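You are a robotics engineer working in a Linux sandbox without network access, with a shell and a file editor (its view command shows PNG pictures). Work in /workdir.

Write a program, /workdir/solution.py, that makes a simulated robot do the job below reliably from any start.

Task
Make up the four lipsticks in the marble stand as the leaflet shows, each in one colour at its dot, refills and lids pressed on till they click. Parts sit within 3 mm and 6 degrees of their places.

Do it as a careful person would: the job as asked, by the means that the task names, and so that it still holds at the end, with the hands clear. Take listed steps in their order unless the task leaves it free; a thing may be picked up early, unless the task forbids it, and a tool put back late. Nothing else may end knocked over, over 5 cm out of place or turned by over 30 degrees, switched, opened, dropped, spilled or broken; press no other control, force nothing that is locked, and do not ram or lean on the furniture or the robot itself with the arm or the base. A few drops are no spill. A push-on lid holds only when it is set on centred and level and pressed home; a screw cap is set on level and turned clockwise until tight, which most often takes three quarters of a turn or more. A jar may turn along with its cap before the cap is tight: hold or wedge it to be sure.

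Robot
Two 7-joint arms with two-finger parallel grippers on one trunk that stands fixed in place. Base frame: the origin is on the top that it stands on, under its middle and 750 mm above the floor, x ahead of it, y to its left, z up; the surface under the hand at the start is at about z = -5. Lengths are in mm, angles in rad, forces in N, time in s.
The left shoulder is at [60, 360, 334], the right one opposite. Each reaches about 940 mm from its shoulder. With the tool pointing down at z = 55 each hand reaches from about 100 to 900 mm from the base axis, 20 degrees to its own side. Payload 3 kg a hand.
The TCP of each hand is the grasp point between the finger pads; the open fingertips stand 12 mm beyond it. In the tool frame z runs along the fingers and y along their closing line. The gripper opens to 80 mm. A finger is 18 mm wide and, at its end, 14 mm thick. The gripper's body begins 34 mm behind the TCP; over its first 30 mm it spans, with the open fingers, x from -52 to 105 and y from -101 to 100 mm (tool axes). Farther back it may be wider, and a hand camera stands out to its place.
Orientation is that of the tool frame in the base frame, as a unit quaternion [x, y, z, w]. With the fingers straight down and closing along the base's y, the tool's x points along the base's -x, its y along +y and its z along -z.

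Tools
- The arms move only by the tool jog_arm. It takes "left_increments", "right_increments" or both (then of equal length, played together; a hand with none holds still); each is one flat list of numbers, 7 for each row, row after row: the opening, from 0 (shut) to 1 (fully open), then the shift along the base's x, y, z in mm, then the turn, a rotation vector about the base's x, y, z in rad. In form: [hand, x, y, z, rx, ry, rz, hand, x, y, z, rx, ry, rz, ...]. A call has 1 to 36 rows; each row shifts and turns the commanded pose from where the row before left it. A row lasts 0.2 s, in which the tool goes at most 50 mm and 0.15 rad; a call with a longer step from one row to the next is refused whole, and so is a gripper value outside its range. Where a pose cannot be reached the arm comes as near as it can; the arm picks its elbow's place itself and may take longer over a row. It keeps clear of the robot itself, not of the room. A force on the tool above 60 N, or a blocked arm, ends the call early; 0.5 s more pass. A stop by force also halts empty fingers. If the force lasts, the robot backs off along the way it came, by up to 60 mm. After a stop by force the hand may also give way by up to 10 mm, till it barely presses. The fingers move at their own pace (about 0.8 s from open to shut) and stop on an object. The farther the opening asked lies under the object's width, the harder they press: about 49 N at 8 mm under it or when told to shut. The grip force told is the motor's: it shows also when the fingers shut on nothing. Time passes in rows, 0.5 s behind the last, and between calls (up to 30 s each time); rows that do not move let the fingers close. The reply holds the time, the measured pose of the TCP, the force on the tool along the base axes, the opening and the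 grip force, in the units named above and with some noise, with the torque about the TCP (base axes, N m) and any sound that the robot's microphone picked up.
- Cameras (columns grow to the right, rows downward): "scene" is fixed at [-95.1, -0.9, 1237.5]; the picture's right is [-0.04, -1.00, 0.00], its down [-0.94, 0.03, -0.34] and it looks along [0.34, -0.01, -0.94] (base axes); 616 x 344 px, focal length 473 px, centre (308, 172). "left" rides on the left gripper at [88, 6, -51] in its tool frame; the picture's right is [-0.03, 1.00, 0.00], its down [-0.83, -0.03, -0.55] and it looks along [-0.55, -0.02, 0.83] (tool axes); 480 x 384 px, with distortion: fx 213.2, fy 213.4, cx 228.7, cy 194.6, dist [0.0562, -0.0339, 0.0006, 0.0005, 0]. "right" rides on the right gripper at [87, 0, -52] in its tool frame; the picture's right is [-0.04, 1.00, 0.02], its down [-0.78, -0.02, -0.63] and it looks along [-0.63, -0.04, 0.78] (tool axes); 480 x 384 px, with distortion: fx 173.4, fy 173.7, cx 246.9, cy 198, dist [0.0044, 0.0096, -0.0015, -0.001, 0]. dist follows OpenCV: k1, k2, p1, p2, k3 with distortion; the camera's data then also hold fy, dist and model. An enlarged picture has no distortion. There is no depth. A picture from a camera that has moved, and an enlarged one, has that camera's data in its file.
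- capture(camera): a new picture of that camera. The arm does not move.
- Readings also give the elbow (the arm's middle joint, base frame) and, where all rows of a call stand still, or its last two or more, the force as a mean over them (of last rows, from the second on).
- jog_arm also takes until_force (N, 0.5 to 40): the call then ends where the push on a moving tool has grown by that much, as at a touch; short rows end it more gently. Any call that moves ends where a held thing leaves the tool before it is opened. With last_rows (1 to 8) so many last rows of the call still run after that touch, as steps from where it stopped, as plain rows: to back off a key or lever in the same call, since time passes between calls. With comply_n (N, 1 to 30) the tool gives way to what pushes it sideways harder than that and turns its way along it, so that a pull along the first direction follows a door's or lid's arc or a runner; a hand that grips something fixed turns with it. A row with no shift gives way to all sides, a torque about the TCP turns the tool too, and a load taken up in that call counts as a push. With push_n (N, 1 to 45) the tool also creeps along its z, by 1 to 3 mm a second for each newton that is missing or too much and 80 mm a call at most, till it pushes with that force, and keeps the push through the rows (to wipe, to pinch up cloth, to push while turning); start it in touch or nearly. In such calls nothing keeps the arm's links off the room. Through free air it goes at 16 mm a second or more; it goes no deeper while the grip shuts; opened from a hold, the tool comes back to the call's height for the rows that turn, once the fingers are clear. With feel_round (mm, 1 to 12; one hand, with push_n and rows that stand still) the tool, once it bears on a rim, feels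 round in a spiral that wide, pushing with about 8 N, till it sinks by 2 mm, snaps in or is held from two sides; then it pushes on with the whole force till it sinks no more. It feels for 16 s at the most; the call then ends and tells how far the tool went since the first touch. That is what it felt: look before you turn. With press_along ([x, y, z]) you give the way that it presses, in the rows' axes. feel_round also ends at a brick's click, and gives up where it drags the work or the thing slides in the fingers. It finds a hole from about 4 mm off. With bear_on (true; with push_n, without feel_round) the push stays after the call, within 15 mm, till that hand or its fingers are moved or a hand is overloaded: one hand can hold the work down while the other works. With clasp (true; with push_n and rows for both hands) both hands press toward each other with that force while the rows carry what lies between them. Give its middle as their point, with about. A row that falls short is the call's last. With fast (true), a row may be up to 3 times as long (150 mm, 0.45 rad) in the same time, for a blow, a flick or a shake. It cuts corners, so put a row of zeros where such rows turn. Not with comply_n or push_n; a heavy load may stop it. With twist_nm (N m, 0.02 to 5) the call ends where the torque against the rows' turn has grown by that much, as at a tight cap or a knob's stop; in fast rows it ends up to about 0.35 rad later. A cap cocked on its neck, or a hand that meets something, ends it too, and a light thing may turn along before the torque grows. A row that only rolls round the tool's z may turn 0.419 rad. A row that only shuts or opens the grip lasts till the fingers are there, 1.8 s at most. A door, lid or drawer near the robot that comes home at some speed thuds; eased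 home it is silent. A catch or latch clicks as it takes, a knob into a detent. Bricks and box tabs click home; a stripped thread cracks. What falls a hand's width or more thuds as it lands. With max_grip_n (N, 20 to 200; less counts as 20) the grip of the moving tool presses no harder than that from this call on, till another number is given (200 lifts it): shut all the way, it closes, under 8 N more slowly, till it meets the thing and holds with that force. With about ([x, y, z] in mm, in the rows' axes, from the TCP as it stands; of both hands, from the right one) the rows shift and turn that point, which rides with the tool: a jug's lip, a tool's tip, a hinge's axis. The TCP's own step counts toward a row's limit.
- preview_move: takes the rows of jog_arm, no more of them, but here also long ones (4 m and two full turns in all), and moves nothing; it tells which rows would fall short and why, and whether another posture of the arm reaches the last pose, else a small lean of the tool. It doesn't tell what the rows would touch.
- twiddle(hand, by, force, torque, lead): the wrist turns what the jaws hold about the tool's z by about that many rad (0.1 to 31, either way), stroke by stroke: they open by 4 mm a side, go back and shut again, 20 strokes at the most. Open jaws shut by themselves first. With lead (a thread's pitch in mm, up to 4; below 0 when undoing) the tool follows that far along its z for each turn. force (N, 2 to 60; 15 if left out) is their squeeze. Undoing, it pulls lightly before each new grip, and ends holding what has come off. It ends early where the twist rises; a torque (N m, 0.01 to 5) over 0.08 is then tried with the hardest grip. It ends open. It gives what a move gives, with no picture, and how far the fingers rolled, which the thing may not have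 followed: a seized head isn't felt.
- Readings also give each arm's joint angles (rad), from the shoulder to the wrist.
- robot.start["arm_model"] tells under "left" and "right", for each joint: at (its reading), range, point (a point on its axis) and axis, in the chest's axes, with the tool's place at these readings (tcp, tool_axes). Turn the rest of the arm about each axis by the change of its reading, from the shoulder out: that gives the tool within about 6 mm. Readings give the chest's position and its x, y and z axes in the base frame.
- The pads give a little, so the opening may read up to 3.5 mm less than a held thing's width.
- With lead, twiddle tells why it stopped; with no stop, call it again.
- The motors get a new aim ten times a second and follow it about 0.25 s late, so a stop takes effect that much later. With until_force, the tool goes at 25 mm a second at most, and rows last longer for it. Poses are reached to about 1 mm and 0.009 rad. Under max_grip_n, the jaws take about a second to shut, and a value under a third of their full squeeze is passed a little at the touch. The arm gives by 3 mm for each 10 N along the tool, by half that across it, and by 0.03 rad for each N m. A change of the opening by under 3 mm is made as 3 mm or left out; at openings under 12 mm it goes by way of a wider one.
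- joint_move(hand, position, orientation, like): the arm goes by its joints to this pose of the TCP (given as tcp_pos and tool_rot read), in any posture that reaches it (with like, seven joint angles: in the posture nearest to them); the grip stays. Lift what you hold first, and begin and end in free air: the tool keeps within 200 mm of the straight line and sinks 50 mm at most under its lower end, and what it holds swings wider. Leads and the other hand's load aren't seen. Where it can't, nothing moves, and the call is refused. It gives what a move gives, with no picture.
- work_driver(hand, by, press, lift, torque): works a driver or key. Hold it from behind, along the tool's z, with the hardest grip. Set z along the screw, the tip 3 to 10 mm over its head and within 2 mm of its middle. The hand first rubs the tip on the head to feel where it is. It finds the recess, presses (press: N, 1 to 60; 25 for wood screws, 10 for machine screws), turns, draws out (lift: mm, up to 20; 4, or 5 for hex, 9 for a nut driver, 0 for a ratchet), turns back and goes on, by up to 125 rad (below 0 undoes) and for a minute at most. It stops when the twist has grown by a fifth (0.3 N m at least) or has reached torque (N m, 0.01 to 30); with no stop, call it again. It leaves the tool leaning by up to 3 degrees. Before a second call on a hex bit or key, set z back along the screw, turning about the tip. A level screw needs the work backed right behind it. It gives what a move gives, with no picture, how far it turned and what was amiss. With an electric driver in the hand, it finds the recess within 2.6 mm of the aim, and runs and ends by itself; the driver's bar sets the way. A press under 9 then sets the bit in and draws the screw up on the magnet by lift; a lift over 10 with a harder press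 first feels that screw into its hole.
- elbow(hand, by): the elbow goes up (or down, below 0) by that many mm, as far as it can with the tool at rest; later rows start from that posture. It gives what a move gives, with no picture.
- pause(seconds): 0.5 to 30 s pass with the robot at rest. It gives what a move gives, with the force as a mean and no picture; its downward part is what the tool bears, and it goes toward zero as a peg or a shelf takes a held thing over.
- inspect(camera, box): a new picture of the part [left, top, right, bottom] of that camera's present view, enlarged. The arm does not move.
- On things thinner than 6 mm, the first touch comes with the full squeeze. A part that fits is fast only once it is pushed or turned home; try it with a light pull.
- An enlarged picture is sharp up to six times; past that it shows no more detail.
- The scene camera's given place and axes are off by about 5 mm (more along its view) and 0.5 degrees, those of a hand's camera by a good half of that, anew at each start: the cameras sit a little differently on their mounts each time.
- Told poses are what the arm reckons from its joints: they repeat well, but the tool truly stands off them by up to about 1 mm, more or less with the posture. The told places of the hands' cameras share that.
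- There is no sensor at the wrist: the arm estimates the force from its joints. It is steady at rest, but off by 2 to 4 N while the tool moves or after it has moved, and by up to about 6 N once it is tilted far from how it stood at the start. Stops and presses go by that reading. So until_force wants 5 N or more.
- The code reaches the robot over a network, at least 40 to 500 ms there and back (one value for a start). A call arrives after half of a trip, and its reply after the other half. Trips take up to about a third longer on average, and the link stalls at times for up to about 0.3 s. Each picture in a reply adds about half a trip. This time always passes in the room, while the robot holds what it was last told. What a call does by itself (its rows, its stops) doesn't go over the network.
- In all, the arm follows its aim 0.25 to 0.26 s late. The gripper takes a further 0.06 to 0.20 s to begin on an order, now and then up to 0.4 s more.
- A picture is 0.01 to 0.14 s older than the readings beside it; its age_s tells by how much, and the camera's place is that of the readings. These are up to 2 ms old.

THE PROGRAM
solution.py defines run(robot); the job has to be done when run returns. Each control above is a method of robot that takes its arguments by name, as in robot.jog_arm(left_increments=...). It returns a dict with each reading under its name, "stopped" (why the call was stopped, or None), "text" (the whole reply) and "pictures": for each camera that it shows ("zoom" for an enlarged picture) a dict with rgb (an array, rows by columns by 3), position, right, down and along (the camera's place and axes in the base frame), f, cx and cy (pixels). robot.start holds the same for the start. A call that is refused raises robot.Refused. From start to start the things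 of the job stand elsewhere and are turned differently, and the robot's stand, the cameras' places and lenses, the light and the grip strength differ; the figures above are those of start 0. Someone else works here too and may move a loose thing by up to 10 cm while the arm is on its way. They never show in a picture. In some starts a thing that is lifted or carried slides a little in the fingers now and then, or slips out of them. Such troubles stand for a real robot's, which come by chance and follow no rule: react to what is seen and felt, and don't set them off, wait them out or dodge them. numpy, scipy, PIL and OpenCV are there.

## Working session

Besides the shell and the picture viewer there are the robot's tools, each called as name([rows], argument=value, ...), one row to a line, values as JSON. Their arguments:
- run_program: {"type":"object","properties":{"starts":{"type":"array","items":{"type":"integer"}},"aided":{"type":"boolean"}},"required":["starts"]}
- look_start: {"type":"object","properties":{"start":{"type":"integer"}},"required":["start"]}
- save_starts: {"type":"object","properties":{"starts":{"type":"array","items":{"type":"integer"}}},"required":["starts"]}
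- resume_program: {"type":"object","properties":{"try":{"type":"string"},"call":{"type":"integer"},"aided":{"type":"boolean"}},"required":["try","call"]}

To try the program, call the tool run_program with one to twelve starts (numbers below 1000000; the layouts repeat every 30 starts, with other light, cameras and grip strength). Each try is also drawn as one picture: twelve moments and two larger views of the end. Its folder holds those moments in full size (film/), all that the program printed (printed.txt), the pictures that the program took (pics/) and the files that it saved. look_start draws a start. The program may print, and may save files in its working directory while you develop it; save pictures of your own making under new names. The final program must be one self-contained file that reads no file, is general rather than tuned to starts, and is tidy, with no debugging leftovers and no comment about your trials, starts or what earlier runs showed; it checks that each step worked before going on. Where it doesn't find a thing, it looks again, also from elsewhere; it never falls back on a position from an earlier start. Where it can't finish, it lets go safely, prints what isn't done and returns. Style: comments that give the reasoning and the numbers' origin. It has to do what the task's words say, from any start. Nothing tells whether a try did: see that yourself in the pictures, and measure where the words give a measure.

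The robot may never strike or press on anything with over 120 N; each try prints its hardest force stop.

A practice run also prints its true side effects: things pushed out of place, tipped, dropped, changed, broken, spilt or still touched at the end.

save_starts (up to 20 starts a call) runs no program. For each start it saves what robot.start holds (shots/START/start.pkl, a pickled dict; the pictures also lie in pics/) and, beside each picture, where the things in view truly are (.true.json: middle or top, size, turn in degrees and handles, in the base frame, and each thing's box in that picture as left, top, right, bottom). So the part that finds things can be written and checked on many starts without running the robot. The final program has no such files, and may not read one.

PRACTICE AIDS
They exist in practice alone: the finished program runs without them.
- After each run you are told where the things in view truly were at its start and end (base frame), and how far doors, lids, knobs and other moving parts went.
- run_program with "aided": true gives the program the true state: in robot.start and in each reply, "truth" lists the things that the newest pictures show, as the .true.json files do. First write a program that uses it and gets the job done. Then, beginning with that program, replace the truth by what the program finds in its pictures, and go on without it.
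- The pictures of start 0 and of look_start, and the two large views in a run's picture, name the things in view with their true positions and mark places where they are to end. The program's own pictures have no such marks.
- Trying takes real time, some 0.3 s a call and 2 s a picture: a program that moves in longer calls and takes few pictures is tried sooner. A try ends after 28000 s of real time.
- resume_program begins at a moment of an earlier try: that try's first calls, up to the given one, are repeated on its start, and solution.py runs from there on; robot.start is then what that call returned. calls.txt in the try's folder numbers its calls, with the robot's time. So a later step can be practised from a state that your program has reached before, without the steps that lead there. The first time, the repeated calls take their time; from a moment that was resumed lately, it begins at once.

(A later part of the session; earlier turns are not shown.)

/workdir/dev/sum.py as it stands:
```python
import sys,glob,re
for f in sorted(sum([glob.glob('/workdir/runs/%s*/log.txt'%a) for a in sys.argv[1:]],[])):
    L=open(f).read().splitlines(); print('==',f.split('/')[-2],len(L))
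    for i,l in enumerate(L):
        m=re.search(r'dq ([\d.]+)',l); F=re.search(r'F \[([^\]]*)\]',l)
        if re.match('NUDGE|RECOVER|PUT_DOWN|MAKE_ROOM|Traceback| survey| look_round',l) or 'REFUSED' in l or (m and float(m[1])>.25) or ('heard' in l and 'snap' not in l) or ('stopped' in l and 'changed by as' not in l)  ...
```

run_program(starts=[18,22,4,8,14,7])

```text
start 18: the program ran to its end; ended at 696 s after 430 calls; force stops 0; side effects: none; picture: runs/017_start18/film.png
truly, at the start (base frame, mm): lipstick stand middle [342.0, 16.0, 2.0], turned -96.0 degrees; lipstick case middle [328.0, 282.0, 8.0], turned 173.0 degrees; lipstick case middle [231.0, 161.0, 8.0], turned -28.0 degrees; lipstick case middle [330.0, 216.0, 8.0], turned -22.0 degrees; lipstick case middle [545.0, 341.0, 8.0], turned 91.0 degrees; lipstick refill middle [512.0, -29.0, -1.0], turned -25.0 degrees; lipstick lid middle [354.0, -313.0, 2.0], turned -159.0 degrees; lipstick refill middle [452.0, -173.0, -1.0], turned 52.0 degrees; lipstick lid middle [429.0, -229.0, 14.0], turned -53.0 degrees; lipstick refill middle [441.0, 154.0, -1.0], turned 40.0 degrees; lipstick lid middle [208.0, -129.0, 2.0], turned 53.0 degrees; lipstick refill middle [434.0, -87.0, -1.0], turned 93.0 degrees; lipstick lid middle [282.0, -379.0, 2.0], turned -77.0 degrees; leaflet middle [624.0, -14.0, 124.0], turned -94.0 degrees; refill rack middle [478.0, -3.0, 1.0], turned 86.0 degrees
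truly, at the end (base frame, mm): lipstick stand middle [341.0, 16.0, 2.0], turned -96.0 degrees; lipstick case middle [356.0, 87.0, 16.0], turned 39.0 degrees; lipstick case middle [352.0, 39.0, 16.0], turned 151.0 degrees; lipstick case middle [347.0, -8.0, 16.0], turned -67.0 degrees; lipstick case middle [342.0, -56.0, 16.0], turned 119.0 degrees; lipstick refill middle [512.0, -29.0, -1.0], turned -25.0 degrees; lipstick lid middle [354.0, -313.0, 2.0], turned -159.0 degrees; lipstick refill middle [352.0, 39.0, 45.0], turned -147.0 degrees; lipstick lid middle [352.0, 39.0, 56.0], turned 21.0 degrees; lipstick refill middle [347.0, -8.0, 45.0], turned 148.0 degrees; lipstick lid middle [347.0, -8.0, 56.0], turned 179.0 degrees; lipstick refill middle [342.0, -56.0, 45.0], turned 159.0 degrees; lipstick lid middle [342.0, -56.0, 56.0], turned -54.0 degrees
Setback: the red case did not go in.
Setback: the right hand did not get hold of the red refill.
Setback: the right hand did not get hold of the red refill.
Setback: the right hand did not get hold of the red refill.
Setback: the right hand did not get hold of the red refill.
Setback: the right hand did not get hold of the red refill.
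Setback: the right hand did not get hold of the red refill.
Setback: the right hand did not get hold of the red refill.
Setback: the right hand did not get hold of the red refill.
Setback: the right hand did not get hold of the red refill.
Not in place: red refill, red lid.

start 22: the program ran to its end; ended at 924 s after 461 calls; force stops 1, the hardest at 60 N; side effects: none; picture: runs/017_start22/film.png
truly, at the start (base frame, mm): lipstick stand middle [336.0, -99.0, 11.0], turned 108.0 degrees; lipstick case middle [240.0, 155.0, 18.0], turned 126.0 degrees; lipstick case middle [433.0, -282.0, 18.0], turned -115.0 degrees; lipstick case middle [327.0, 133.0, 18.0], turned 75.0 degrees; lipstick case middle [169.0, -188.0, 18.0], turned 29.0 degrees; lipstick refill middle [397.0, 88.0, 8.0], turned -102.0 degrees; lipstick lid middle [252.0, 232.0, 11.0], turned -38.0 degrees; lipstick refill middle [513.0, -97.0, 8.0], turned -3.0 degrees; lipstick lid middle [488.0, -242.0, 24.0], turned -90.0 degrees; lipstick refill middle [390.0, 185.0, 8.0], turned -11.0 degrees; lipstick lid middle [75.0, 187.0, 11.0], turned 87.0 degrees; lipstick refill middle [407.0, -50.0, 8.0], turned -74.0 degrees; lipstick lid middle [253.0, -293.0, 11.0], turned 4.0 degrees; leaflet middle [597.0, 33.0, 138.0], turned -76.0 degrees; plastic leaf middle [877.0, 363.0, 17.0], turned -123.0 degrees; refill rack middle [455.0, -4.0, 9.0], turned -76.0 degrees
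truly, at the end (base frame, mm): lipstick stand middle [337.0, -100.0, 11.0], turned 108.0 degrees; lipstick case middle [352.0, -178.0, 26.0], turned 97.0 degrees; lipstick case middle [337.0, -128.0, 26.0], turned -55.0 degrees; lipstick case middle [321.0, -77.0, 26.0], turned 57.0 degrees; lipstick case middle [305.0, -28.0, 26.0], turned 136.0 degrees; lipstick refill middle [352.0, -178.0, 58.0], turned 166.0 degrees; lipstick lid middle [352.0, -178.0, 71.0], turned -120.0 degrees; lipstick refill middle [512.0, -98.0, 8.0], turned -1.0 degrees; lipstick lid middle [488.0, -242.0, 24.0], turned -90.0 degrees; lipstick refill middle [321.0, -77.0, 58.0], turned 104.0 degrees; lipstick lid middle [321.0, -77.0, 71.0], turned -132.0 degrees; lipstick refill middle [305.0, -28.0, 58.0], turned -81.0 degrees; lipstick lid middle [305.0, -28.0, 71.0], turned -151.0 degrees
Setback: the pink case is not where it was.
Setback: the purple refill did not go in.
Setback: the right hand did not get hold of the orange refill.
Setback: the left arm was held up on its way.
Setback: the right hand did not get hold of the orange refill.
Setback: the right hand did not get hold of the orange refill.
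Setback: the right hand did not get hold of the orange refill.
Setback: the right hand did not get hold of the orange refill.
Setback: the right hand did not get hold of the orange refill.
Setback: the right hand did not get hold of the orange refill.
Setback: the right hand did not get hold of the orange refill.
Not in place: orange refill, orange lid.

start 4: the program ran to its end; ended at 702 s after 420 calls; force stops 0; side effects: none; picture: runs/017_start4/film.png
truly, at the start (base frame, mm): lipstick stand middle [327.0, 146.0, 9.0], turned -90.0 degrees; lipstick case middle [242.0, 31.0, 14.0], turned 60.0 degrees; lipstick case middle [362.0, 398.0, 14.0], turned 107.0 degrees; lipstick case middle [386.0, 320.0, 14.0], turned -70.0 degrees; lipstick case middle [309.0, 2.0, 14.0], turned 142.0 degrees; lipstick refill middle [422.0, 96.0, 31.0], turned -102.0 degrees; lipstick lid middle [367.0, -146.0, 8.0], turned -150.0 degrees; lipstick refill middle [452.0, -10.0, 5.0], turned -33.0 degrees; lipstick lid middle [425.0, -199.0, 8.0], turned -90.0 degrees; lipstick refill middle [455.0, 193.0, 5.0], turned -77.0 degrees; lipstick lid middle [209.0, -57.0, 8.0], turned 53.0 degrees; lipstick refill middle [416.0, 145.0, 31.0], turned 170.0 degrees; lipstick lid middle [388.0, -78.0, 8.0], turned -82.0 degrees; leaflet middle [578.0, 136.0, 131.0], turned -80.0 degrees; refill rack middle [419.0, 121.0, 7.0], turned -83.0 degrees
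truly, at the end (base frame, mm): lipstick stand middle [327.0, 146.0, 9.0], turned -90.0 degrees; lipstick case middle [336.0, 220.0, 22.0], turned -108.0 degrees; lipstick case middle [335.0, 170.0, 22.0], turned 62.0 degrees; lipstick case middle [335.0, 121.0, 22.0], turned 71.0 degrees; lipstick case middle [334.0, 70.0, 22.0], turned 97.0 degrees; lipstick refill middle [336.0, 220.0, 53.0], turned 109.0 degrees; lipstick lid middle [336.0, 220.0, 65.0], turned -180.0 degrees; lipstick refill middle [335.0, 170.0, 53.0], turned 164.0 degrees; lipstick lid middle [335.0, 170.0, 65.0], turned -150.0 degrees; lipstick refill middle [335.0, 121.0, 53.0], turned -142.0 degrees; lipstick lid middle [335.0, 121.0, 65.0], turned -180.0 degrees; lipstick refill middle [334.0, 70.0, 53.0], turned 124.0 degrees; lipstick lid middle [334.0, 70.0, 65.0], turned 164.0 degrees
All four lipsticks are made up.

start 8: the program ran to its end; ended at 951 s after 483 calls; force stops 0; side effects: none; picture: runs/017_start8/film.png
truly, at the start (base frame, mm): lipstick stand middle [333.0, -44.0, 9.0], turned -112.0 degrees; lipstick case middle [153.0, 57.0, 16.0], turned 137.0 degrees; lipstick case middle [241.0, 45.0, 16.0], turned -174.0 degrees; lipstick case middle [159.0, -156.0, 16.0], turned -145.0 degrees; lipstick case middle [239.0, 194.0, 16.0], turned 37.0 degrees; lipstick refill middle [457.0, 95.0, 6.0], turned 101.0 degrees; lipstick lid middle [441.0, 249.0, 9.0], turned 160.0 degrees; lipstick refill middle [370.0, -154.0, 6.0], turned 80.0 degrees; lipstick lid middle [218.0, -248.0, 9.0], turned 91.0 degrees; lipstick refill middle [492.0, 71.0, 6.0], turned 90.0 degrees; lipstick lid middle [265.0, -334.0, 9.0], turned -36.0 degrees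; lipstick refill middle [415.0, -114.0, 33.0], turned -155.0 degrees; lipstick lid middle [310.0, -269.0, 9.0], turned 106.0 degrees; leaflet middle [573.0, -96.0, 137.0], turned -103.0 degrees; refill rack middle [419.0, -87.0, 7.0], turned -99.0 degrees
truly, at the end (base frame, mm): lipstick stand middle [333.0, -44.0, 9.0], turned -112.0 degrees; lipstick case middle [371.0, 26.0, 24.0], turned -58.0 degrees; lipstick case middle [350.0, -23.0, 24.0], turned -3.0 degrees; lipstick case middle [311.0, -121.0, 24.0], turned 10.0 degrees; lipstick refill middle [371.0, 26.0, 57.0], turned 144.0 degrees; lipstick lid middle [371.0, 26.0, 69.0], turned -179.0 degrees; lipstick refill middle [350.0, -23.0, 57.0], turned -178.0 degrees; lipstick lid middle [350.0, -23.0, 69.0], turned 75.0 degrees; lipstick refill middle [331.0, -72.0, 57.0], turned 169.0 degrees; lipstick lid middle [331.0, -72.0, 69.0], turned -165.0 degrees; lipstick refill middle [311.0, -121.0, 57.0], turned -108.0 degrees; lipstick lid middle [311.0, -121.0, 69.0], turned 179.0 degrees
Setback: the right hand did not get hold of the pink refill.
Setback: the right hand did not get hold of the pink refill.
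Setback: the right hand did not get hold of the pink refill.
All four lipsticks are made up.

start 14: the program ran to its end; ended at 797 s after 517 calls; force stops 0; side effects: none; picture: runs/017_start14/film.png
truly, at the start (base frame, mm): lipstick stand middle [295.0, 173.0, 10.0], turned -76.0 degrees; lipstick case middle [320.0, 21.0, 16.0], turned 53.0 degrees; lipstick case middle [258.0, 83.0, 16.0], turned 126.0 degrees; lipstick case middle [265.0, 431.0, 16.0], turned -151.0 degrees; lipstick case middle [197.0, 215.0, 16.0], turned 101.0 degrees; lipstick refill middle [384.0, 220.0, 7.0], turned 71.0 degrees; lipstick lid middle [206.0, -177.0, 9.0], turned -175.0 degrees; lipstick refill middle [459.0, -6.0, 7.0], turned 107.0 degrees; lipstick lid middle [409.0, 58.0, 9.0], turned 137.0 degrees; lipstick refill middle [356.0, 337.0, 7.0], turned 49.0 degrees; lipstick lid middle [129.0, 14.0, 9.0], turned -66.0 degrees; lipstick refill middle [388.0, 128.0, 7.0], turned 141.0 degrees; lipstick lid middle [228.0, 498.0, 9.0], turned 7.0 degrees; leaflet middle [572.0, 229.0, 128.0], turned -78.0 degrees; refill rack middle [436.0, 186.0, 8.0], turned -75.0 degrees
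truly, at the end (base frame, mm): lipstick stand middle [295.0, 175.0, 10.0], turned -76.0 degrees; lipstick case middle [286.0, 249.0, 24.0], turned -127.0 degrees; lipstick case middle [297.0, 200.0, 24.0], turned 96.0 degrees; lipstick case middle [309.0, 152.0, 24.0], turned 133.0 degrees; lipstick case middle [321.0, 104.0, 24.0], turned -3.0 degrees; lipstick refill middle [286.0, 249.0, 54.0], turned -147.0 degrees; lipstick lid middle [286.0, 249.0, 66.0], turned 180.0 degrees; lipstick refill middle [297.0, 200.0, 54.0], turned 112.0 degrees; lipstick lid middle [297.0, 200.0, 66.0], turned -134.0 degrees; lipstick refill middle [309.0, 152.0, 54.0], turned 146.0 degrees; lipstick lid middle [309.0, 152.0, 66.0], turned 137.0 degrees; lipstick refill middle [321.0, 104.0, 54.0], turned 151.0 degrees; lipstick lid middle [321.0, 104.0, 66.0], turned 158.0 degrees
Setback: the pink refill is not where it was.
Setback: the pink refill did not go in.
All four lipsticks are made up.

start 7: the program ran to its end; ended at 843 s after 513 calls; force stops 0; side effects: none; picture: runs/017_start7/film.png
truly, at the start (base frame, mm): lipstick stand middle [319.0, -112.0, 5.0], turned -98.0 degrees; lipstick case middle [321.0, 114.0, 11.0], turned -149.0 degrees; lipstick case middle [214.0, 213.0, 11.0], turned 41.0 degrees; lipstick case middle [241.0, -38.0, 11.0], turned 139.0 degrees; lipstick case middle [194.0, -162.0, 11.0], turned 6.0 degrees; lipstick refill middle [425.0, -96.0, 27.0], turned -166.0 degrees; lipstick lid middle [271.0, -406.0, 4.0], turned 55.0 degrees; lipstick refill middle [398.0, -288.0, 2.0], turned 93.0 degrees; lipstick lid middle [316.0, -310.0, 4.0], turned -138.0 degrees; lipstick refill middle [392.0, -23.0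, 2.0], turned -90.0 degrees; lipstick lid middle [364.0, -377.0, 4.0], turned -37.0 degrees; lipstick refill middle [384.0, -144.0, 2.0], turned -115.0 degrees; lipstick lid middle [362.0, -510.0, 4.0], turned 96.0 degrees; leaflet middle [565.0, -134.0, 134.0], turned -95.0 degrees; refill rack middle [423.0, -120.0, 3.0], turned -93.0 degrees
truly, at the end (base frame, mm): lipstick stand middle [319.0, -112.0, 5.0], turned -98.0 degrees; lipstick case middle [337.0, -40.0, 18.0], turned 151.0 degrees; lipstick case middle [331.0, -89.0, 18.0], turned 11.0 degrees; lipstick case middle [324.0, -137.0, 18.0], turned 106.0 degrees; lipstick case middle [317.0, -187.0, 18.0], turned -174.0 degrees; lipstick refill middle [337.0, -40.0, 48.0], turned -145.0 degrees; lipstick lid middle [337.0, -40.0, 60.0], turned 165.0 degrees; lipstick refill middle [331.0, -89.0, 48.0], turned -166.0 degrees; lipstick lid middle [331.0, -89.0, 60.0], turned -165.0 degrees; lipstick refill middle [324.0, -137.0, 48.0], turned -133.0 degrees; lipstick lid middle [324.0, -137.0, 60.0], turned -165.0 degrees; lipstick refill middle [317.0, -187.0, 48.0], turned 152.0 degrees; lipstick lid middle [317.0, -187.0, 60.0], turned 178.0 degrees
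Setback: the left hand did not get hold of the pink case.
Setback: the pink case is not where it was.
Setback: the pink refill is not to be made out in the left hand.
Setback: the pink refill is not to be made out in the left hand.
Setback: the pink refill is not to be made out in the left hand.
All four lipsticks are made up.
```

```bash
cd /workdir && ls && ls dev dev/src && wc -l dev/src/* && python3 dev/sum.py 017 | cut -c1-220 | head -150
```

```text
dev
pics
runs
shots
solution.py
start0
dev:
a.png
b.png
base0.py
build.sh
data.py
dbg.py
e1.py
e2.py
e3.py
e4.py
e5.py
e6.py
e7.py
lg.sh
lib.py
m1.py
m2.py
m3.py
mkrooms.py
mock.py
mont.py
p1.py
p2.py
rooms.pkl
scenes0.png
scenes1.png
scenes2.png
scenes3.png
scenes4.png
show.py
slides.py
src
sum.py
t1.py
t10.py
t11.py
t12.py
t13.py
t2.py
t3.py
t4.py
t5.py
t6.py
t7.py
t8.py
t9.py
wedge.py
why.py

dev/src:
00_head.py
10_geometry.py
20_kinematics.py
30_robot.py
40_things.py
50_fitting.py
60_finding.py
70_planning.py
75_grasps.py
80_eyes.py
90_job.py
    12 dev/src/00_head.py
   116 dev/src/10_geometry.py
    79 dev/src/20_kinematics.py
   271 dev/src/30_robot.py
   210 dev/src/40_things.py
   124 dev/src/50_fitting.py
   239 dev/src/60_finding.py
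   232 dev/src/70_planning.py
   252 dev/src/75_grasps.py
   241 dev/src/80_eyes.py
   259 dev/src/90_job.py
  2035 total
== 017_start14 754
249  look_round [355.9 336.6   6.6]
254 RECOVER the pink refill is not where it was
370 RECOVER the pink refill did not go in
419 PUT_DOWN right
688 PUT_DOWN left
== 017_start18 697
132 RECOVER the red case did not go in
262 PUT_DOWN left
343 PUT_DOWN right
422 RECOVER the right hand did not get hold of the red refill
438 RECOVER the right hand did not get hold of the red refill
454 RECOVER the right hand did not get hold of the red refill
470 RECOVER the right hand did not get hold of the red refill
486 RECOVER the right hand did not get hold of the red refill
502 RECOVER the right hand did not get hold of the red refill
518 RECOVER the right hand did not get hold of the red refill
534 RECOVER the right hand did not get hold of the red refill
550 RECOVER the right hand did not get hold of the red refill
591    #361 578s joi r [348.   -8.9 186.3] F [ 0.4 -0.9  0.4] o 22.1  dq 0.34 
== 017_start22 746
89  look_round [327.4 134.3  17.7]
94 RECOVER the pink case is not where it was
241 RECOVER the purple refill did not go in
396 RECOVER the right hand did not get hold of the orange refill
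406    #266 531s joi l [608.1  44.4 272.7] F [-1.2  0.7  0.7] o 74.5  dq 0.48 stopped (left hand): the force on the tool passed its limit at 60 N (t
407 RECOVER the left arm was held up on its way
434 RECOVER the right hand did not get hold of the orange refill
450 RECOVER the right hand did not get hold of the orange refill
466 RECOVER the right hand did not get hold of the orange refill
482 RECOVER the right hand did not get hold of the orange refill
498 RECOVER the right hand did not get hold of the orange refill
514 RECOVER the right hand did not get hold of the orange refill
530 RECOVER the right hand did not get hold of the orange refill
677 PUT_DOWN left
== 017_start4 643
187 PUT_DOWN right
350 PUT_DOWN left
== 017_start7 806
41  look_round (20, -150)
48  look_round (170, -120)
75 RECOVER the left hand did not get hold of the pink case
88  look_round [240.3 -38.    9.8]
93 RECOVER the pink case is not where it was
342 PUT_DOWN right
384 RECOVER the pink refill is not to be made out in the left hand
404 RECOVER the pink refill is not to be made out in the left hand
424 RECOVER the pink refill is not to be made out in the left hand
425 PUT_DOWN left
504 PUT_DOWN left
== 017_start8 770
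27    #34 55s joi r [330.5 -43.2 134.7] F [-0.1 -0.6 -0.8] o 80.0  dq 0.37 
40  look_round (170, -120)
46  look_round (20, -150)
57  look_round (400, -250)
65  look_round (400, 0)
70  look_round (260, -400)
76  look_round (170, 120)
331 PUT_DOWN left
407 RECOVER the right hand did not get hold of the pink refill
422 RECOVER the right hand did not get hold of the pink refill
437 RECOVER the right hand did not get hold of the pink refill
468 PUT_DOWN left
```

```bash
cd /workdir && cat dev/src/00_head.py dev/src/10_geometry.py dev/src/30_robot.py dev/src/40_things.py
```

```text
"""Make up four lipsticks in the marble stand."""

import collections
import dataclasses
import functools
import itertools

import cv2
import numpy as np
from scipy import ndimage
from scipy.optimize import least_squares
from scipy.spatial.transform import Rotation

# ---------------------------------------------------------------- geometry

UP = np.array([0.0, 0.0, 1.0])
HANDS = ("left", "right")


def unit(v):
    v = np.asarray(v, float)
    return v / np.maximum(np.linalg.norm(v, axis=-1, keepdims=True), 1e-9)


def dot(a, b):
    return np.sum(a * b, axis=-1)


def turn(vector):
    """Rotation matrix of a rotation vector."""
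    return Rotation.from_rotvec(vector).as_matrix()


def turn_between(start, end):
    """Rotation vector, in base axes, that takes one orientation to another."""
    return Rotation.from_matrix(end @ start.T).as_rotvec()


def swing(a, b):
    """The smallest rotation that takes direction a to direction b."""
    return turn(unit(np.cross(a, b)) * angle_between(a, b))


def angle_between(a, b):
    return float(np.arctan2(np.linalg.norm(np.cross(a, b)), a @ b))


def heading(angle):
    return np.array([np.cos(angle), np.sin(angle), 0.0])


def frame(z, x):
    """Orientation with its z along z and its x as near to x as can be."""
    z = unit(z)
    y = unit(np.cross(z, x))
    return np.column_stack([np.cross(y, z), y, z])


def frame_about(z):
    """Any orientation with its z along z."""
    return frame(z, np.eye(3)[np.argmin(np.abs(z))])


def ball(middle, radius):
    return middle + radius * unit([way for way in itertools.product((-1, 0, 1), repeat=3) if any(way)])


def ramp(value, zero, one):
    return np.clip((value - zero) / (one - zero), 0, 1)


class Pose:
    """A place p and an orientation R (its columns are the frame's axes)."""

    def __init__(self, p, R):
        self.p, self.R = np.array(p, float), np.array(R, float)

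    def __matmul__(self, inner):
        return Pose(self.p + self.R @ inner.p, self.R @ inner.R)

    def inverse(self):
        return Pose(-self.R.T @ self.p, self.R.T)

    def world(self, points):
        return np.asarray(points, float) @ self.R.T + self.p

    def local(self, points):
        return (np.asarray(points, float) - self.p) @ self.R

    def shifted(self, by):
        return Pose(self.p + by, self.R)

    def near(self, other, mm, rad):
        return np.linalg.norm(self.p - other.p) < mm and np.linalg.norm(turn_between(self.R, other.R)) < rad


class Box:
    def __init__(self, pose, half):
        self.pose, self.half = pose, np.array(half, float)

    @classmethod
    def between(cls, low, high):
        low, high = np.array(low, float), np.array(high, float)
        return cls(Pose((low + high) / 2, np.eye(3)), np.abs(high - low) / 2)

    def carried(self, pose):
        return Box(pose @ self.pose, self.half)

    def distance(self, points):
        """Signed distance: below zero inside."""
        x, y, z = np.moveaxis(np.abs(self.pose.local(points)) - self.half, -1, 0)
        outside = np.sqrt(np.maximum(x, 0) ** 2 + np.maximum(y, 0) ** 2 + np.maximum(z, 0) ** 2)
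        return outside + np.minimum(np.maximum(np.maximum(x, y), z), 0)

    def edges(self, step=1e6):
        """Points along the edges; with no step, the corners."""
        lines = [np.linspace(-h, h, int(np.ceil(2 * h / step)) + 1) for h in self.half]
        grid = np.stack(np.meshgrid(*lines), axis=-1).reshape(-1, 3)
        return self.pose.world(grid[np.isclose(np.abs(grid), self.half).sum(axis=1) >= 2])

    def hides(self, eye, points, grow=0.0):
        """Which of the points have this box between themselves and the eye."""
        start = self.pose.local(eye)
        way = self.pose.local(points) - start
        way = np.where(np.abs(way) < 1e-9, 1e-9, way)
        a, b = (-self.half - grow - start) / way, (self.half + grow - start) / way
        enter, leave = np.minimum(a, b).max(axis=-1), np.maximum(a, b).min(axis=-1)
        return (enter < leave) & (enter < 1) & (leave > 0)


# ---------------------------------------------------------- arms and cameras

FULL_OPENING = 80.0
FINGERTIP = 12.0    # the fingertips stand this far beyond the TCP
PAD_HALF = 9.0      # half a finger's width
THINNEST = 7.0      # a refill's stem is 12 mm or more, and the pads give by up to 3.5
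TOUCH = 7.0         # N; the force reading drifts by up to 4 N in a move


class Setback(Exception):
    """A step did not work; the job looks again and goes on from what it sees."""


class Lost(Setback):
    """The room is not as it was thought to be, so all of it has to be looked at again."""


class Blocked(Setback):
    """No grip on a part has room."""


class Picture:
    """An undistorted picture and the pose of its camera."""

    def __init__(self, rgb, f, centre, pose, tool=None, blinds=()):
        self.rgb, self.f, self.centre = rgb, f, np.array(centre, float)
        self.pose, self.tool = pose, tool
        self.blinds = list(blinds)   # boxes of the camera's own gripper
        self.size = np.array(rgb.shape[1::-1])
        self.level = np.percentile(rgb[::8, ::8].max(axis=-1), 65)   # about the table's brightness

    def project(self, points):
        local = self.pose.local(points)
        return self.centre + self.f * local[..., :2] / np.maximum(local[..., 2:], 1.0)

    def edge(self, points, tangents):
        """Pixels and normals of edge points; the normals point out of an anticlockwise outline."""
        pixels = self.project(points)
        return pixels, unit(self.project(points + 0.01 * tangents) - pixels)[:, ::-1] * [-1, 1]

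    def rays(self, pixels):
        flat = (np.asarray(pixels, float) - self.centre) / self.f
        return unit(flat @ self.pose.R[:, :2].T + self.pose.R[:, 2])

    def on_level(self, pixels, z):
        rays = self.rays(pixels)
        return self.pose.p + rays * (z - self.pose.p[2]) / np.minimum(rays[..., 2:], -0.02)

    def pixel_size(self, point):
        """Millimetres per pixel at a point."""
        return max(self.pose.local(point)[2], 1.0) / self.f

    def shows(self, points, border=2):
        pixels = self.project(points)
        seen = np.all((pixels > border) & (pixels < self.size - 1 - border), axis=-1)
        for box in self.blinds:
            seen &= ~box.hides(self.pose.p, points, 0.5)
        return seen

    def sample(self, pixels):
        """Colours at a grid of pixel places."""
        return cv2.remap(self.rgb, np.float32(pixels), None, cv2.INTER_LINEAR,
                         borderMode=cv2.BORDER_REPLICATE)


class Camera:
    """Takes enlarged pictures, and corrects their told poses by what was measured."""

    def __init__(self, link, name, arm=None):
        self.link, self.name, self.arm = link, name, arm
        self.lens = link.call("capture", camera=name)["pictures"][name]
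        self.size = np.array(self.lens["rgb"].shape[1::-1], float)
        self.correction = Pose(np.zeros(3), np.eye(3))
        self.gain = np.ones(3, np.float32)
        self.mounts = []
        self.note_mount(self.lens)

    @staticmethod
    def told(data):
        axes = np.column_stack([data["right"], data["down"], data["along"]])
        return Pose(data["position"], Rotation.from_matrix(axes).as_matrix())

    def note_mount(self, data):
        """The tool's turn is told to 3 digits only, so the mount is a mean over the first pictures."""
        if len(self.mounts) < 9:
            self.mounts.append(self.arm.pose.inverse() @ self.told(data) if self.arm else self.told(data))
            self.mount = Pose(np.mean([m.p for m in self.mounts], axis=0),
                              Rotation.from_matrix([m.R for m in self.mounts]).mean().as_matrix())

    @property
    def pose(self):
        return (self.arm.pose @ self.mount if self.arm else self.mount) @ self.correction

    def pixels(self, points):
        """Where points lie in the plain view; good enough to aim an enlargement."""
        local = self.pose.local(points)
        return [self.lens["cx"], self.lens["cy"]] + self.lens["f"] * local[..., :2] / np.maximum(local[..., 2:], 1.0)

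    def take(self, middle=None, zoom=1.0):
        half = self.size / 2 / np.clip(zoom, 1.0, 6.0)
        middle = half if middle is None else np.clip(middle, half, self.size - half)
        box = [int(round(v)) for v in (*(middle - half), *(middle + half))]
        data = self.link.call("inspect", camera=self.name, box=box)["pictures"]["zoom"]
        self.note_mount(data)
        tool = self.told(data) @ self.mount.inverse() if self.arm else None
        blinds = [b.carried(tool) for b in self.arm.blinds()] if self.arm else []
        # cx and cy count from the picture's corner, array indices from the first pixel's middle.
        return Picture(np.float32(data["rgb"]) * self.gain, data["f"], (data["cx"] - 0.5, data["cy"] - 0.5),
                       self.told(data) @ self.correction, tool, blinds)

    def look_at(self, *groups):
        """The closest picture that holds all these groups of points."""
        pixels = np.clip(self.pixels(np.vstack(groups)), 0, self.size)
        low, high = pixels.min(axis=0), pixels.max(axis=0)
        return self.take((low + high) / 2, np.min(self.size / (high - low + 1)))

    def tiles(self, places, detail):
        """Overlapping pictures of the places, at about detail mm a pixel."""
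        zoom = np.clip(np.linalg.norm(places.mean(axis=0) - self.pose.p) / self.lens["f"] / detail, 1, 6)
        pixels, span = self.pixels(places), self.size / zoom
        low, high = np.clip([pixels.min(axis=0), pixels.max(axis=0)], 0, self.size)
        counts = np.maximum(np.ceil((high - low - span) / (0.94 * span)), 0).astype(int) + 1
        middles = itertools.product(*map(np.linspace, low + span / 2, high - span / 2, counts))
        return [self.take(middle, zoom) for middle in middles if (np.abs(pixels - middle) < span / 2).all(axis=1).any()]

    def balance(self, pictures, places, tint=(1.0, 1.0, 1.0)):
        """Take the colour cast out of these and all later pictures, by places of a known tint."""
        seen = np.vstack([picture.sample(picture.project(places[None]))[0][picture.shows(places)] for picture in pictures])
        if len(seen):
            cast = (np.median(seen, axis=0) + 1) / tint
            self.gain *= cast.mean() / cast
            for picture in pictures:
                picture.rgb *= cast.mean() / cast


class Link:
    """Calls the robot, and keeps its newest readings and the sounds it heard."""

    def __init__(self, robot):
        self.robot, self.readings, self.sounds = robot, dict(robot.start), []

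    def call(self, control, **arguments):
        try:
            reply = getattr(self.robot, control)(**arguments)
        except self.robot.Refused as refusal:
            raise Setback(f"{control} was refused: {refusal}") from None
        self.readings.update(reply)
        self.sounds += [line for line in reply["text"].splitlines() if line.startswith("heard")]
        return reply


def finger_boxes(opening):
    """Each finger: its 18 x 14 mm end, and the two steps in which it thickens toward the body."""
    steps = ((PAD_HALF, 0, 14, -6, FINGERTIP), (9.5, 5, 19, -16, -6), (10.5, 8, 27, -34, -16))
    return [Box.between((-x, side * (opening / 2 + inner), back), (x, side * (opening / 2 + outer), front))
            for side in (-1, 1) for x, inner, outer, back, front in steps]


def as_load(part, tool):
    """A part in the tool's frame after the pads have centred it and, unless it is far askew, swung it into line."""
    load = part.at(tool.inverse() @ part.pose)
    if abs(load.axis[1]) > 0.15:
        return load.at(load.pose.shifted(-load.middle * [0, 1, 0]))
    return load.at(Pose(load.pose.p * [1, 0, 1], frame_about(load.axis * [1, 0, 1])))


class Arm:
    def __init__(self, link, hand):
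        self.link, self.hand = link, hand
        self.kinematics = Kinematics(link.readings, hand)
        self.asked_opening = min(self.opening, FULL_OPENING)
        self.camera = Camera(link, hand, self)
        lens = self.camera.mount
        # The body is slim at its front and has its told width further back; the
        # camera is a cube of about 36 mm behind its lens, on a stalk from the flange.
        self.body = [Box.between((-25, -102, -55), (25, 102, -34)),
                     Box.between((-45, -102, -145), (34, 102, -55)),
                     Box(lens.shifted(-18 * lens.R[:, 2]), (20, 19, 19)),
                     Box.between((34, lens.p[1] - 9, -108), (85, lens.p[1] + 9, -68))]
        self.body_points = np.vstack([box.edges(12) for box in self.body])
        self.load = None               # the held part, in the tool's frame

    def reading(self, name):
        return np.array(self.link.readings[f"{self.hand}_{name}"], float)

    @property
    def pose(self):
        return Pose(self.reading("tcp_pos"), Rotation.from_quat(self.reading("tool_rot")).as_matrix())

    @property
    def joints(self):
        return self.reading("joint angles")

    @property
    def opening(self):
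        return float(self.reading("opening"))

    @property
    def force(self):
        return self.reading("force")

    @property
    def held(self):
        """The held part where it is in the room."""
        return self.load.at(self.pose @ self.load.pose)

    def blinds(self):
        return finger_boxes(self.opening) + self.body[:1]

    def jog(self, shift, spin, rows, rest=0, **options):
        """Equal rows, then some at rest. True if the call was stopped early."""
        grip = self.asked_opening / FULL_OPENING
        numbers = [grip, *(shift / max(rows, 1)), *(spin / max(rows, 1))] * rows + [grip, 0, 0, 0, 0, 0, 0] * rest
        reply = self.link.call("jog_arm", **{f"{self.hand}_increments": [float(n) for n in numbers]}, **options)
        return bool(reply["stopped"])

    def line(self, goal, step=20.0, **options):
        """Straight to a pose, step mm a row. True if something stopped it.

        The rows count from the measured pose, so each move makes up for what the last fell short by.
        """
        shift, spin = goal.p - self.pose.p, turn_between(self.pose.R, goal.R)
        rows = max(np.linalg.norm(shift) / step, np.linalg.norm(spin) / 0.1, 1)
        return self.jog(shift, spin, min(int(np.ceil(rows)), 33), **options)

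    def feel_to(self, goal, step):
        """Slowly toward a pose until something is touched; how many mm were left."""
        way = unit(goal.p - self.pose.p)
        self.line(goal, step, until_force=TOUCH)
        return (goal.p - self.pose.p) @ way

    def set_opening(self, opening, squeeze=200):
        self.asked_opening = float(np.clip(opening, 0, FULL_OPENING))
        self.jog(np.zeros(3), np.zeros(3), 0, rest=2, max_grip_n=squeeze)

    def let_go(self, opening):
        opening = min(opening, FULL_OPENING)
        for _ in range(3):   # the fingers can be late in starting
            if abs(self.opening - opening) > 2 or abs(self.asked_opening - opening) > 2:
                self.set_opening(opening)
        self.load = None

    def close_on(self, part, span, squeeze=200):
        """Shut the fingers; if they meet something no wider than the span, the part is the load."""
        for _ in range(3):
            before = self.opening
            self.set_opening(0, squeeze)
            if before - self.opening < 0.5:
                break
        if THINNEST < self.opening < span + 2:
            self.load = as_load(part, self.pose)

    def take_posture(self, joints):
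        """By the joints; where that is refused, along the same way in short straight moves."""
        places, axes, _ = self.kinematics.forward(np.linspace(self.joints, joints, 4)[1:])
        try:
            stopped = self.link.call("joint_move", hand=self.hand, position=places[-1].tolist(), like=joints.tolist(),
                                     orientation=Rotation.from_matrix(axes[-1]).as_quat().tolist())["stopped"]
        except Setback:
            stopped = any(self.line(Pose(*pose), 30.0) for pose in zip(places, axes))
        self.check_hold()
        if stopped or not self.pose.near(Pose(places[-1], axes[-1]), 10, 0.1):
            raise Setback(f"the {self.hand} arm was held up on its way")

    def check_hold(self):
        if self.load and self.opening < THINNEST:
            part = self.load
            self.let_go(FULL_OPENING / 2)
            raise Setback(f"the {part} has slipped out of the {self.hand} hand")


# ------------------------------------------------------------------- things

COLOURS = ("red", "orange", "pink", "purple")
GOLD, BLACK, PLAIN, TINT = 4, 5, 6, 7   # looks; 0 to 3 are the colours, TINT is a part's own
KINDS = ("case", "refill", "lid")       # in the leaflet's order

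# The set's proportions, in mm for a hole pitch of 50; its true scale is measured.
# A part is a stack of cones from its foot up: (z, radius, z, radius, look).
SECTIONS = {
    "case": [(0, 11.45, 31.5, 11.45, TINT), (31.5, 11.5, 36, 11.5, GOLD)],
    "refill": [(0, 5.8, 0.8, 6.55, BLACK), (0.8, 6.55, 16, 6.55, BLACK), (16, 8.8, 38.1, 8.8, GOLD),
               (38.1, 8.8, 39, 8.0, GOLD), (39, 6.25, 46, 6.25, TINT), (46, 6.25, 53, 4.9, TINT),
               (53, 4.9, 57, 1.9, TINT)],
    "lid": [(0, 11.45, 0.4, 11.45, TINT), (0.4, 11.5, 3.5, 11.5, GOLD), (3.5, 11.45, 46.3, 11.45, TINT),
            (46.3, 11.45, 48, 9.8, TINT)],
}
BORES = {"case": (36, 7.0), "lid": (0, 9.3)}            # height and radius of the mouth
SEATS = {"case": -15.5, "refill": 4.5, "lid": 20.5}     # a seated part's foot over the stand's top
ROUND = np.array([heading(a) for a in np.linspace(0, 2 * np.pi, 36, endpoint=False)])


class Part:
    """A case, refill or lid. Its frame is at its foot, with z toward its top."""

    def __init__(self, kind, colour, pose, scale):
        self.kind, self.colour, self.pose, self.scale = kind, colour, pose, scale
        self.sections = np.array(SECTIONS[kind])[:, :4] * scale
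        self.length, self.radius = self.sections[-1, 2], self.sections[:, 1].max()

    def __str__(self):
        return f"{COLOURS[self.colour]} {self.kind}"

    def at(self, pose):
        return Part(self.kind, self.colour, pose, self.scale)

    @property
    def key(self):
        return self.kind, self.colour

    @property
    def axis(self):
        return self.pose.R[:, 2]

    @property
    def middle(self):
        return self.pose.p + self.axis * self.length / 2

    def radius_at(self, z):
        return np.interp(z, self.sections[:, ::2].ravel(), self.sections[:, 1::2].ravel())

    def distance(self, points):
        x, y, z = np.moveaxis(self.pose.local(points)[..., None], -2, 0)
        low, r_low, high, r_high = self.sections.T
        out, beyond = np.hypot(x, y) - np.maximum(r_low, r_high), np.maximum(low - z, z - high)
        return np.where((out > 0) | (beyond > 0), np.hypot(np.maximum(out, 0), np.maximum(beyond, 0)), out).min(axis=-1)

    def surface(self):
        rings = [z * UP + self.radius_at(z) * ROUND[::4] for z in np.linspace(0, self.length, 7)]
        return self.pose.world(np.vstack(rings))

    def hides(self, eye, points, grow=0.0):
        """Which of the points have this part between themselves and the eye."""
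        way, far = unit(points - eye), np.linalg.norm(points - eye, axis=-1)
        steps = (way @ (self.middle - eye))[:, None] + np.linspace(-0.5, 0.5, 15) * self.length
        probes = eye + way[:, None] * np.minimum(steps, far[:, None] - 2 - 2 * grow)[..., None]
        return self.distance(probes).min(axis=1) < grow

    def paint(self, picture, corner, shape, sunk=0.0):
        """The looks that the part gives to a window of a picture; -1 beside it. A hole hides sunk mm."""
        canvas = np.full(shape, -1, np.int8)
        eye = self.pose.local(picture.pose.p)[2]

        def fill(rings, look):
            points = np.vstack([max(z, sunk) * UP + radius * ROUND for z, radius in rings])
            sixteenths = np.int32(np.round(16 * (picture.project(self.pose.world(points)) - corner)))
            cv2.fillConvexPoly(canvas, cv2.convexHull(sixteenths), look, shift=4)

        for k in np.argsort(-np.maximum(self.sections[:, 0] - eye, eye - self.sections[:, 2])):
            fill(self.sections[k].reshape(2, 2), SECTIONS[self.kind][k][4])
        if self.kind in BORES:
            z, radius = np.array(BORES[self.kind]) * self.scale
            if (eye > z) == (z > 0):
                fill([(z, radius)], PLAIN)
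        return canvas

    def outline(self, picture):
        """Edge points in the part's frame, their normals in the picture, and the looks behind and ahead."""
        eye = self.pose.local(picture.pose.p)
        rings = np.unique(self.sections.reshape(-1, 2), axis=0)
        points = [z * UP + radius * ROUND for z, radius in rings]
        tangents = [np.cross(UP, ROUND)] * len(rings)
        for (low, r_low, high, r_high), side in itertools.product(self.sections, (-1, 1)):
            slope = (r_high - r_low) / (high - low)
            grazing = (r_low + slope * (eye[2] - low)) / max(np.hypot(*eye[:2]), 1e-6)
            if abs(grazing) < 1:
                out = heading(np.arctan2(eye[1], eye[0]) + side * np.arccos(grazing))
                along = np.arange(1.0, high - low - 0.5, 1.2)[:, None]
                points.append(low * UP + r_low * out + along * (UP + slope * out))
                tangents.append(0 * along + UP + slope * out)
        points = np.vstack(points)
        pixels, normals = picture.edge(self.pose.world(points), np.vstack(tangents) @ self.pose.R.T)
        canvas = self.paint(picture, (0, 0), picture.rgb.shape[:2])
        looks = [canvas[tuple(np.clip(np.round(pixels + step * normals), 0, picture.size - 1).astype(int).T[::-1])]
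                 for step in (-1.8, 1.8)]
        looks = np.column_stack(looks)
        looks[(looks == PLAIN).any(axis=1)] = PLAIN   # the chamfered mouth has no clear edge
        return points, normals, np.where(looks < 0, PLAIN, np.where(looks == TINT, self.colour, looks))


class Stand:
    """The marble stand. Its frame is in the middle of its top, x along the holes, y toward them."""

    SIZE = np.array([220.0, 64.0, 24.0])
    HOLES = np.array([[x, 8.5, 0.0] for x in (-75.0, -25.0, 25.0, 75.0)])
    DOTS = HOLES - [0.0, 27.0, 0.0]
    RING_RADIUS, DOT_RADIUS = 14.5, 6.5

    def __init__(self, pose, scale, colours):
        self.pose, self.scale, self.colours = pose, scale, list(colours)
        self.middle = pose.p
        self.box = Box(pose.shifted(-UP * self.SIZE[2] * scale / 2), self.SIZE * scale / 2)

    def at(self, pose):
        return Stand(pose, self.scale, self.colours)

    def seat(self, kind, colour):
        """That part as it sits when it is home."""
        foot = (self.HOLES[self.colours.index(colour)] + SEATS[kind] * UP) * self.scale
        return Part(kind, colour, Pose(self.pose.world(foot), self.pose.R), self.scale)

    def outline(self, picture):
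        circles = ([(hole, self.RING_RADIUS, GOLD) for hole in self.HOLES]
                   + [(spot, self.DOT_RADIUS, colour) for spot, colour in zip(self.DOTS, self.colours)])
        points = np.vstack([centre + radius * ROUND for centre, radius, _ in circles]) * self.scale
        tangents = np.tile(np.cross(UP, ROUND), (len(circles), 1)) @ self.pose.R.T
        looks = np.repeat([(look, PLAIN) for _, _, look in circles], len(ROUND), axis=0)
        return points, picture.edge(self.pose.world(points), tangents)[1], looks


class Rack:
    """The dark refill rack. Its frame is in its middle, x along it."""

    SIZE = np.array([199.0, 39.0, 19.5])
    FLOORS = np.array([[x, 0.0, -3.8] for x in (-75.0, -25.0, 25.0, 75.0)])

    def __init__(self, pose, scale):
        self.pose, self.scale, self.middle = pose, scale, pose.p
        self.box = Box(pose, self.SIZE * scale / 2)

    def at(self, pose):
        return Rack(pose, self.scale)

    def outline(self, picture):
        corners = np.array(list(itertools.product((-1, 1), repeat=3))) * self.box.half
        hull = corners[cv2.convexHull(np.float32(picture.project(self.pose.world(corners))),
                                      clockwise=True, returnPoints=False).ravel()]
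        sides = [np.linspace(a, b, int(np.linalg.norm(b - a) / 3))[1:-1] for a, b in zip(hull, np.roll(hull, -1, axis=0))]
        points, tangents = np.vstack(sides), np.vstack([np.gradient(side, axis=0) for side in sides])
        normals = picture.edge(self.pose.world(points), tangents @ self.pose.R.T)[1]
        return points, normals, np.tile([BLACK, PLAIN], (len(points), 1))


class Leaflet:
    """The leaflet's board. Its frame is in the middle of its lower edge, x to the right, y away from the robot."""

    LEAN, ASPECT = np.radians(35), 0.78

    def __init__(self, pose, width):
        self.pose, self.width, self.middle = pose, width, pose.p
        face = pose @ Pose(np.zeros(3), turn([-self.LEAN, 0, 0]))
        self.box = Box.between((-width / 2, 0, 0), (width / 2, 14, self.ASPECT * width)).carried(face)

    def at(self, pose):
        return Leaflet(pose, self.width)

    def outline(self, picture):
        """The lower edge, white over its own shadow."""
        points = np.outer(np.arange(20 - self.width / 2, self.width / 2 - 20, 2), [1, 0, 0])
        normals = picture.edge(self.pose.world(points), -self.pose.R[:, 0])[1]
        return points, normals, np.tile([BLACK, PLAIN], (len(points), 1))


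class Room:
    """What is known of the table and the things on it."""

    def __init__(self):
        self.table = -5.0      # as the task tells it, until it is measured
        self.stand = self.rack = self.leaflet = None
        self.loose = {}        # by (kind, colour)
        self.seated = set()    # of (kind, colour)

    def tabletop(self):
        """The table is 1200 mm wide, and the leaflet stands at the middle of its far side."""
        return Box.between((-590, -720, -30), (590, 170, 0)).carried(self.leaflet.pose)

    def wall(self):
        """A wall runs along the table's right edge, a little beyond it."""
        return Box.between((635, -1500, -100), (900, 1000, 2000)).carried(self.leaflet.pose)

    def seated_parts(self):
        return [self.stand.seat(*key) for key in sorted(self.seated)]

    def parts(self, but=()):
        """Loose and seated parts, but for those with the given keys."""
        return [part for part in [*self.loose.values(), *self.seated_parts()] if part.key not in but]

    def blocks(self):
        return [thing.box for thing in (self.stand, self.rack, self.leaflet) if thing]
```

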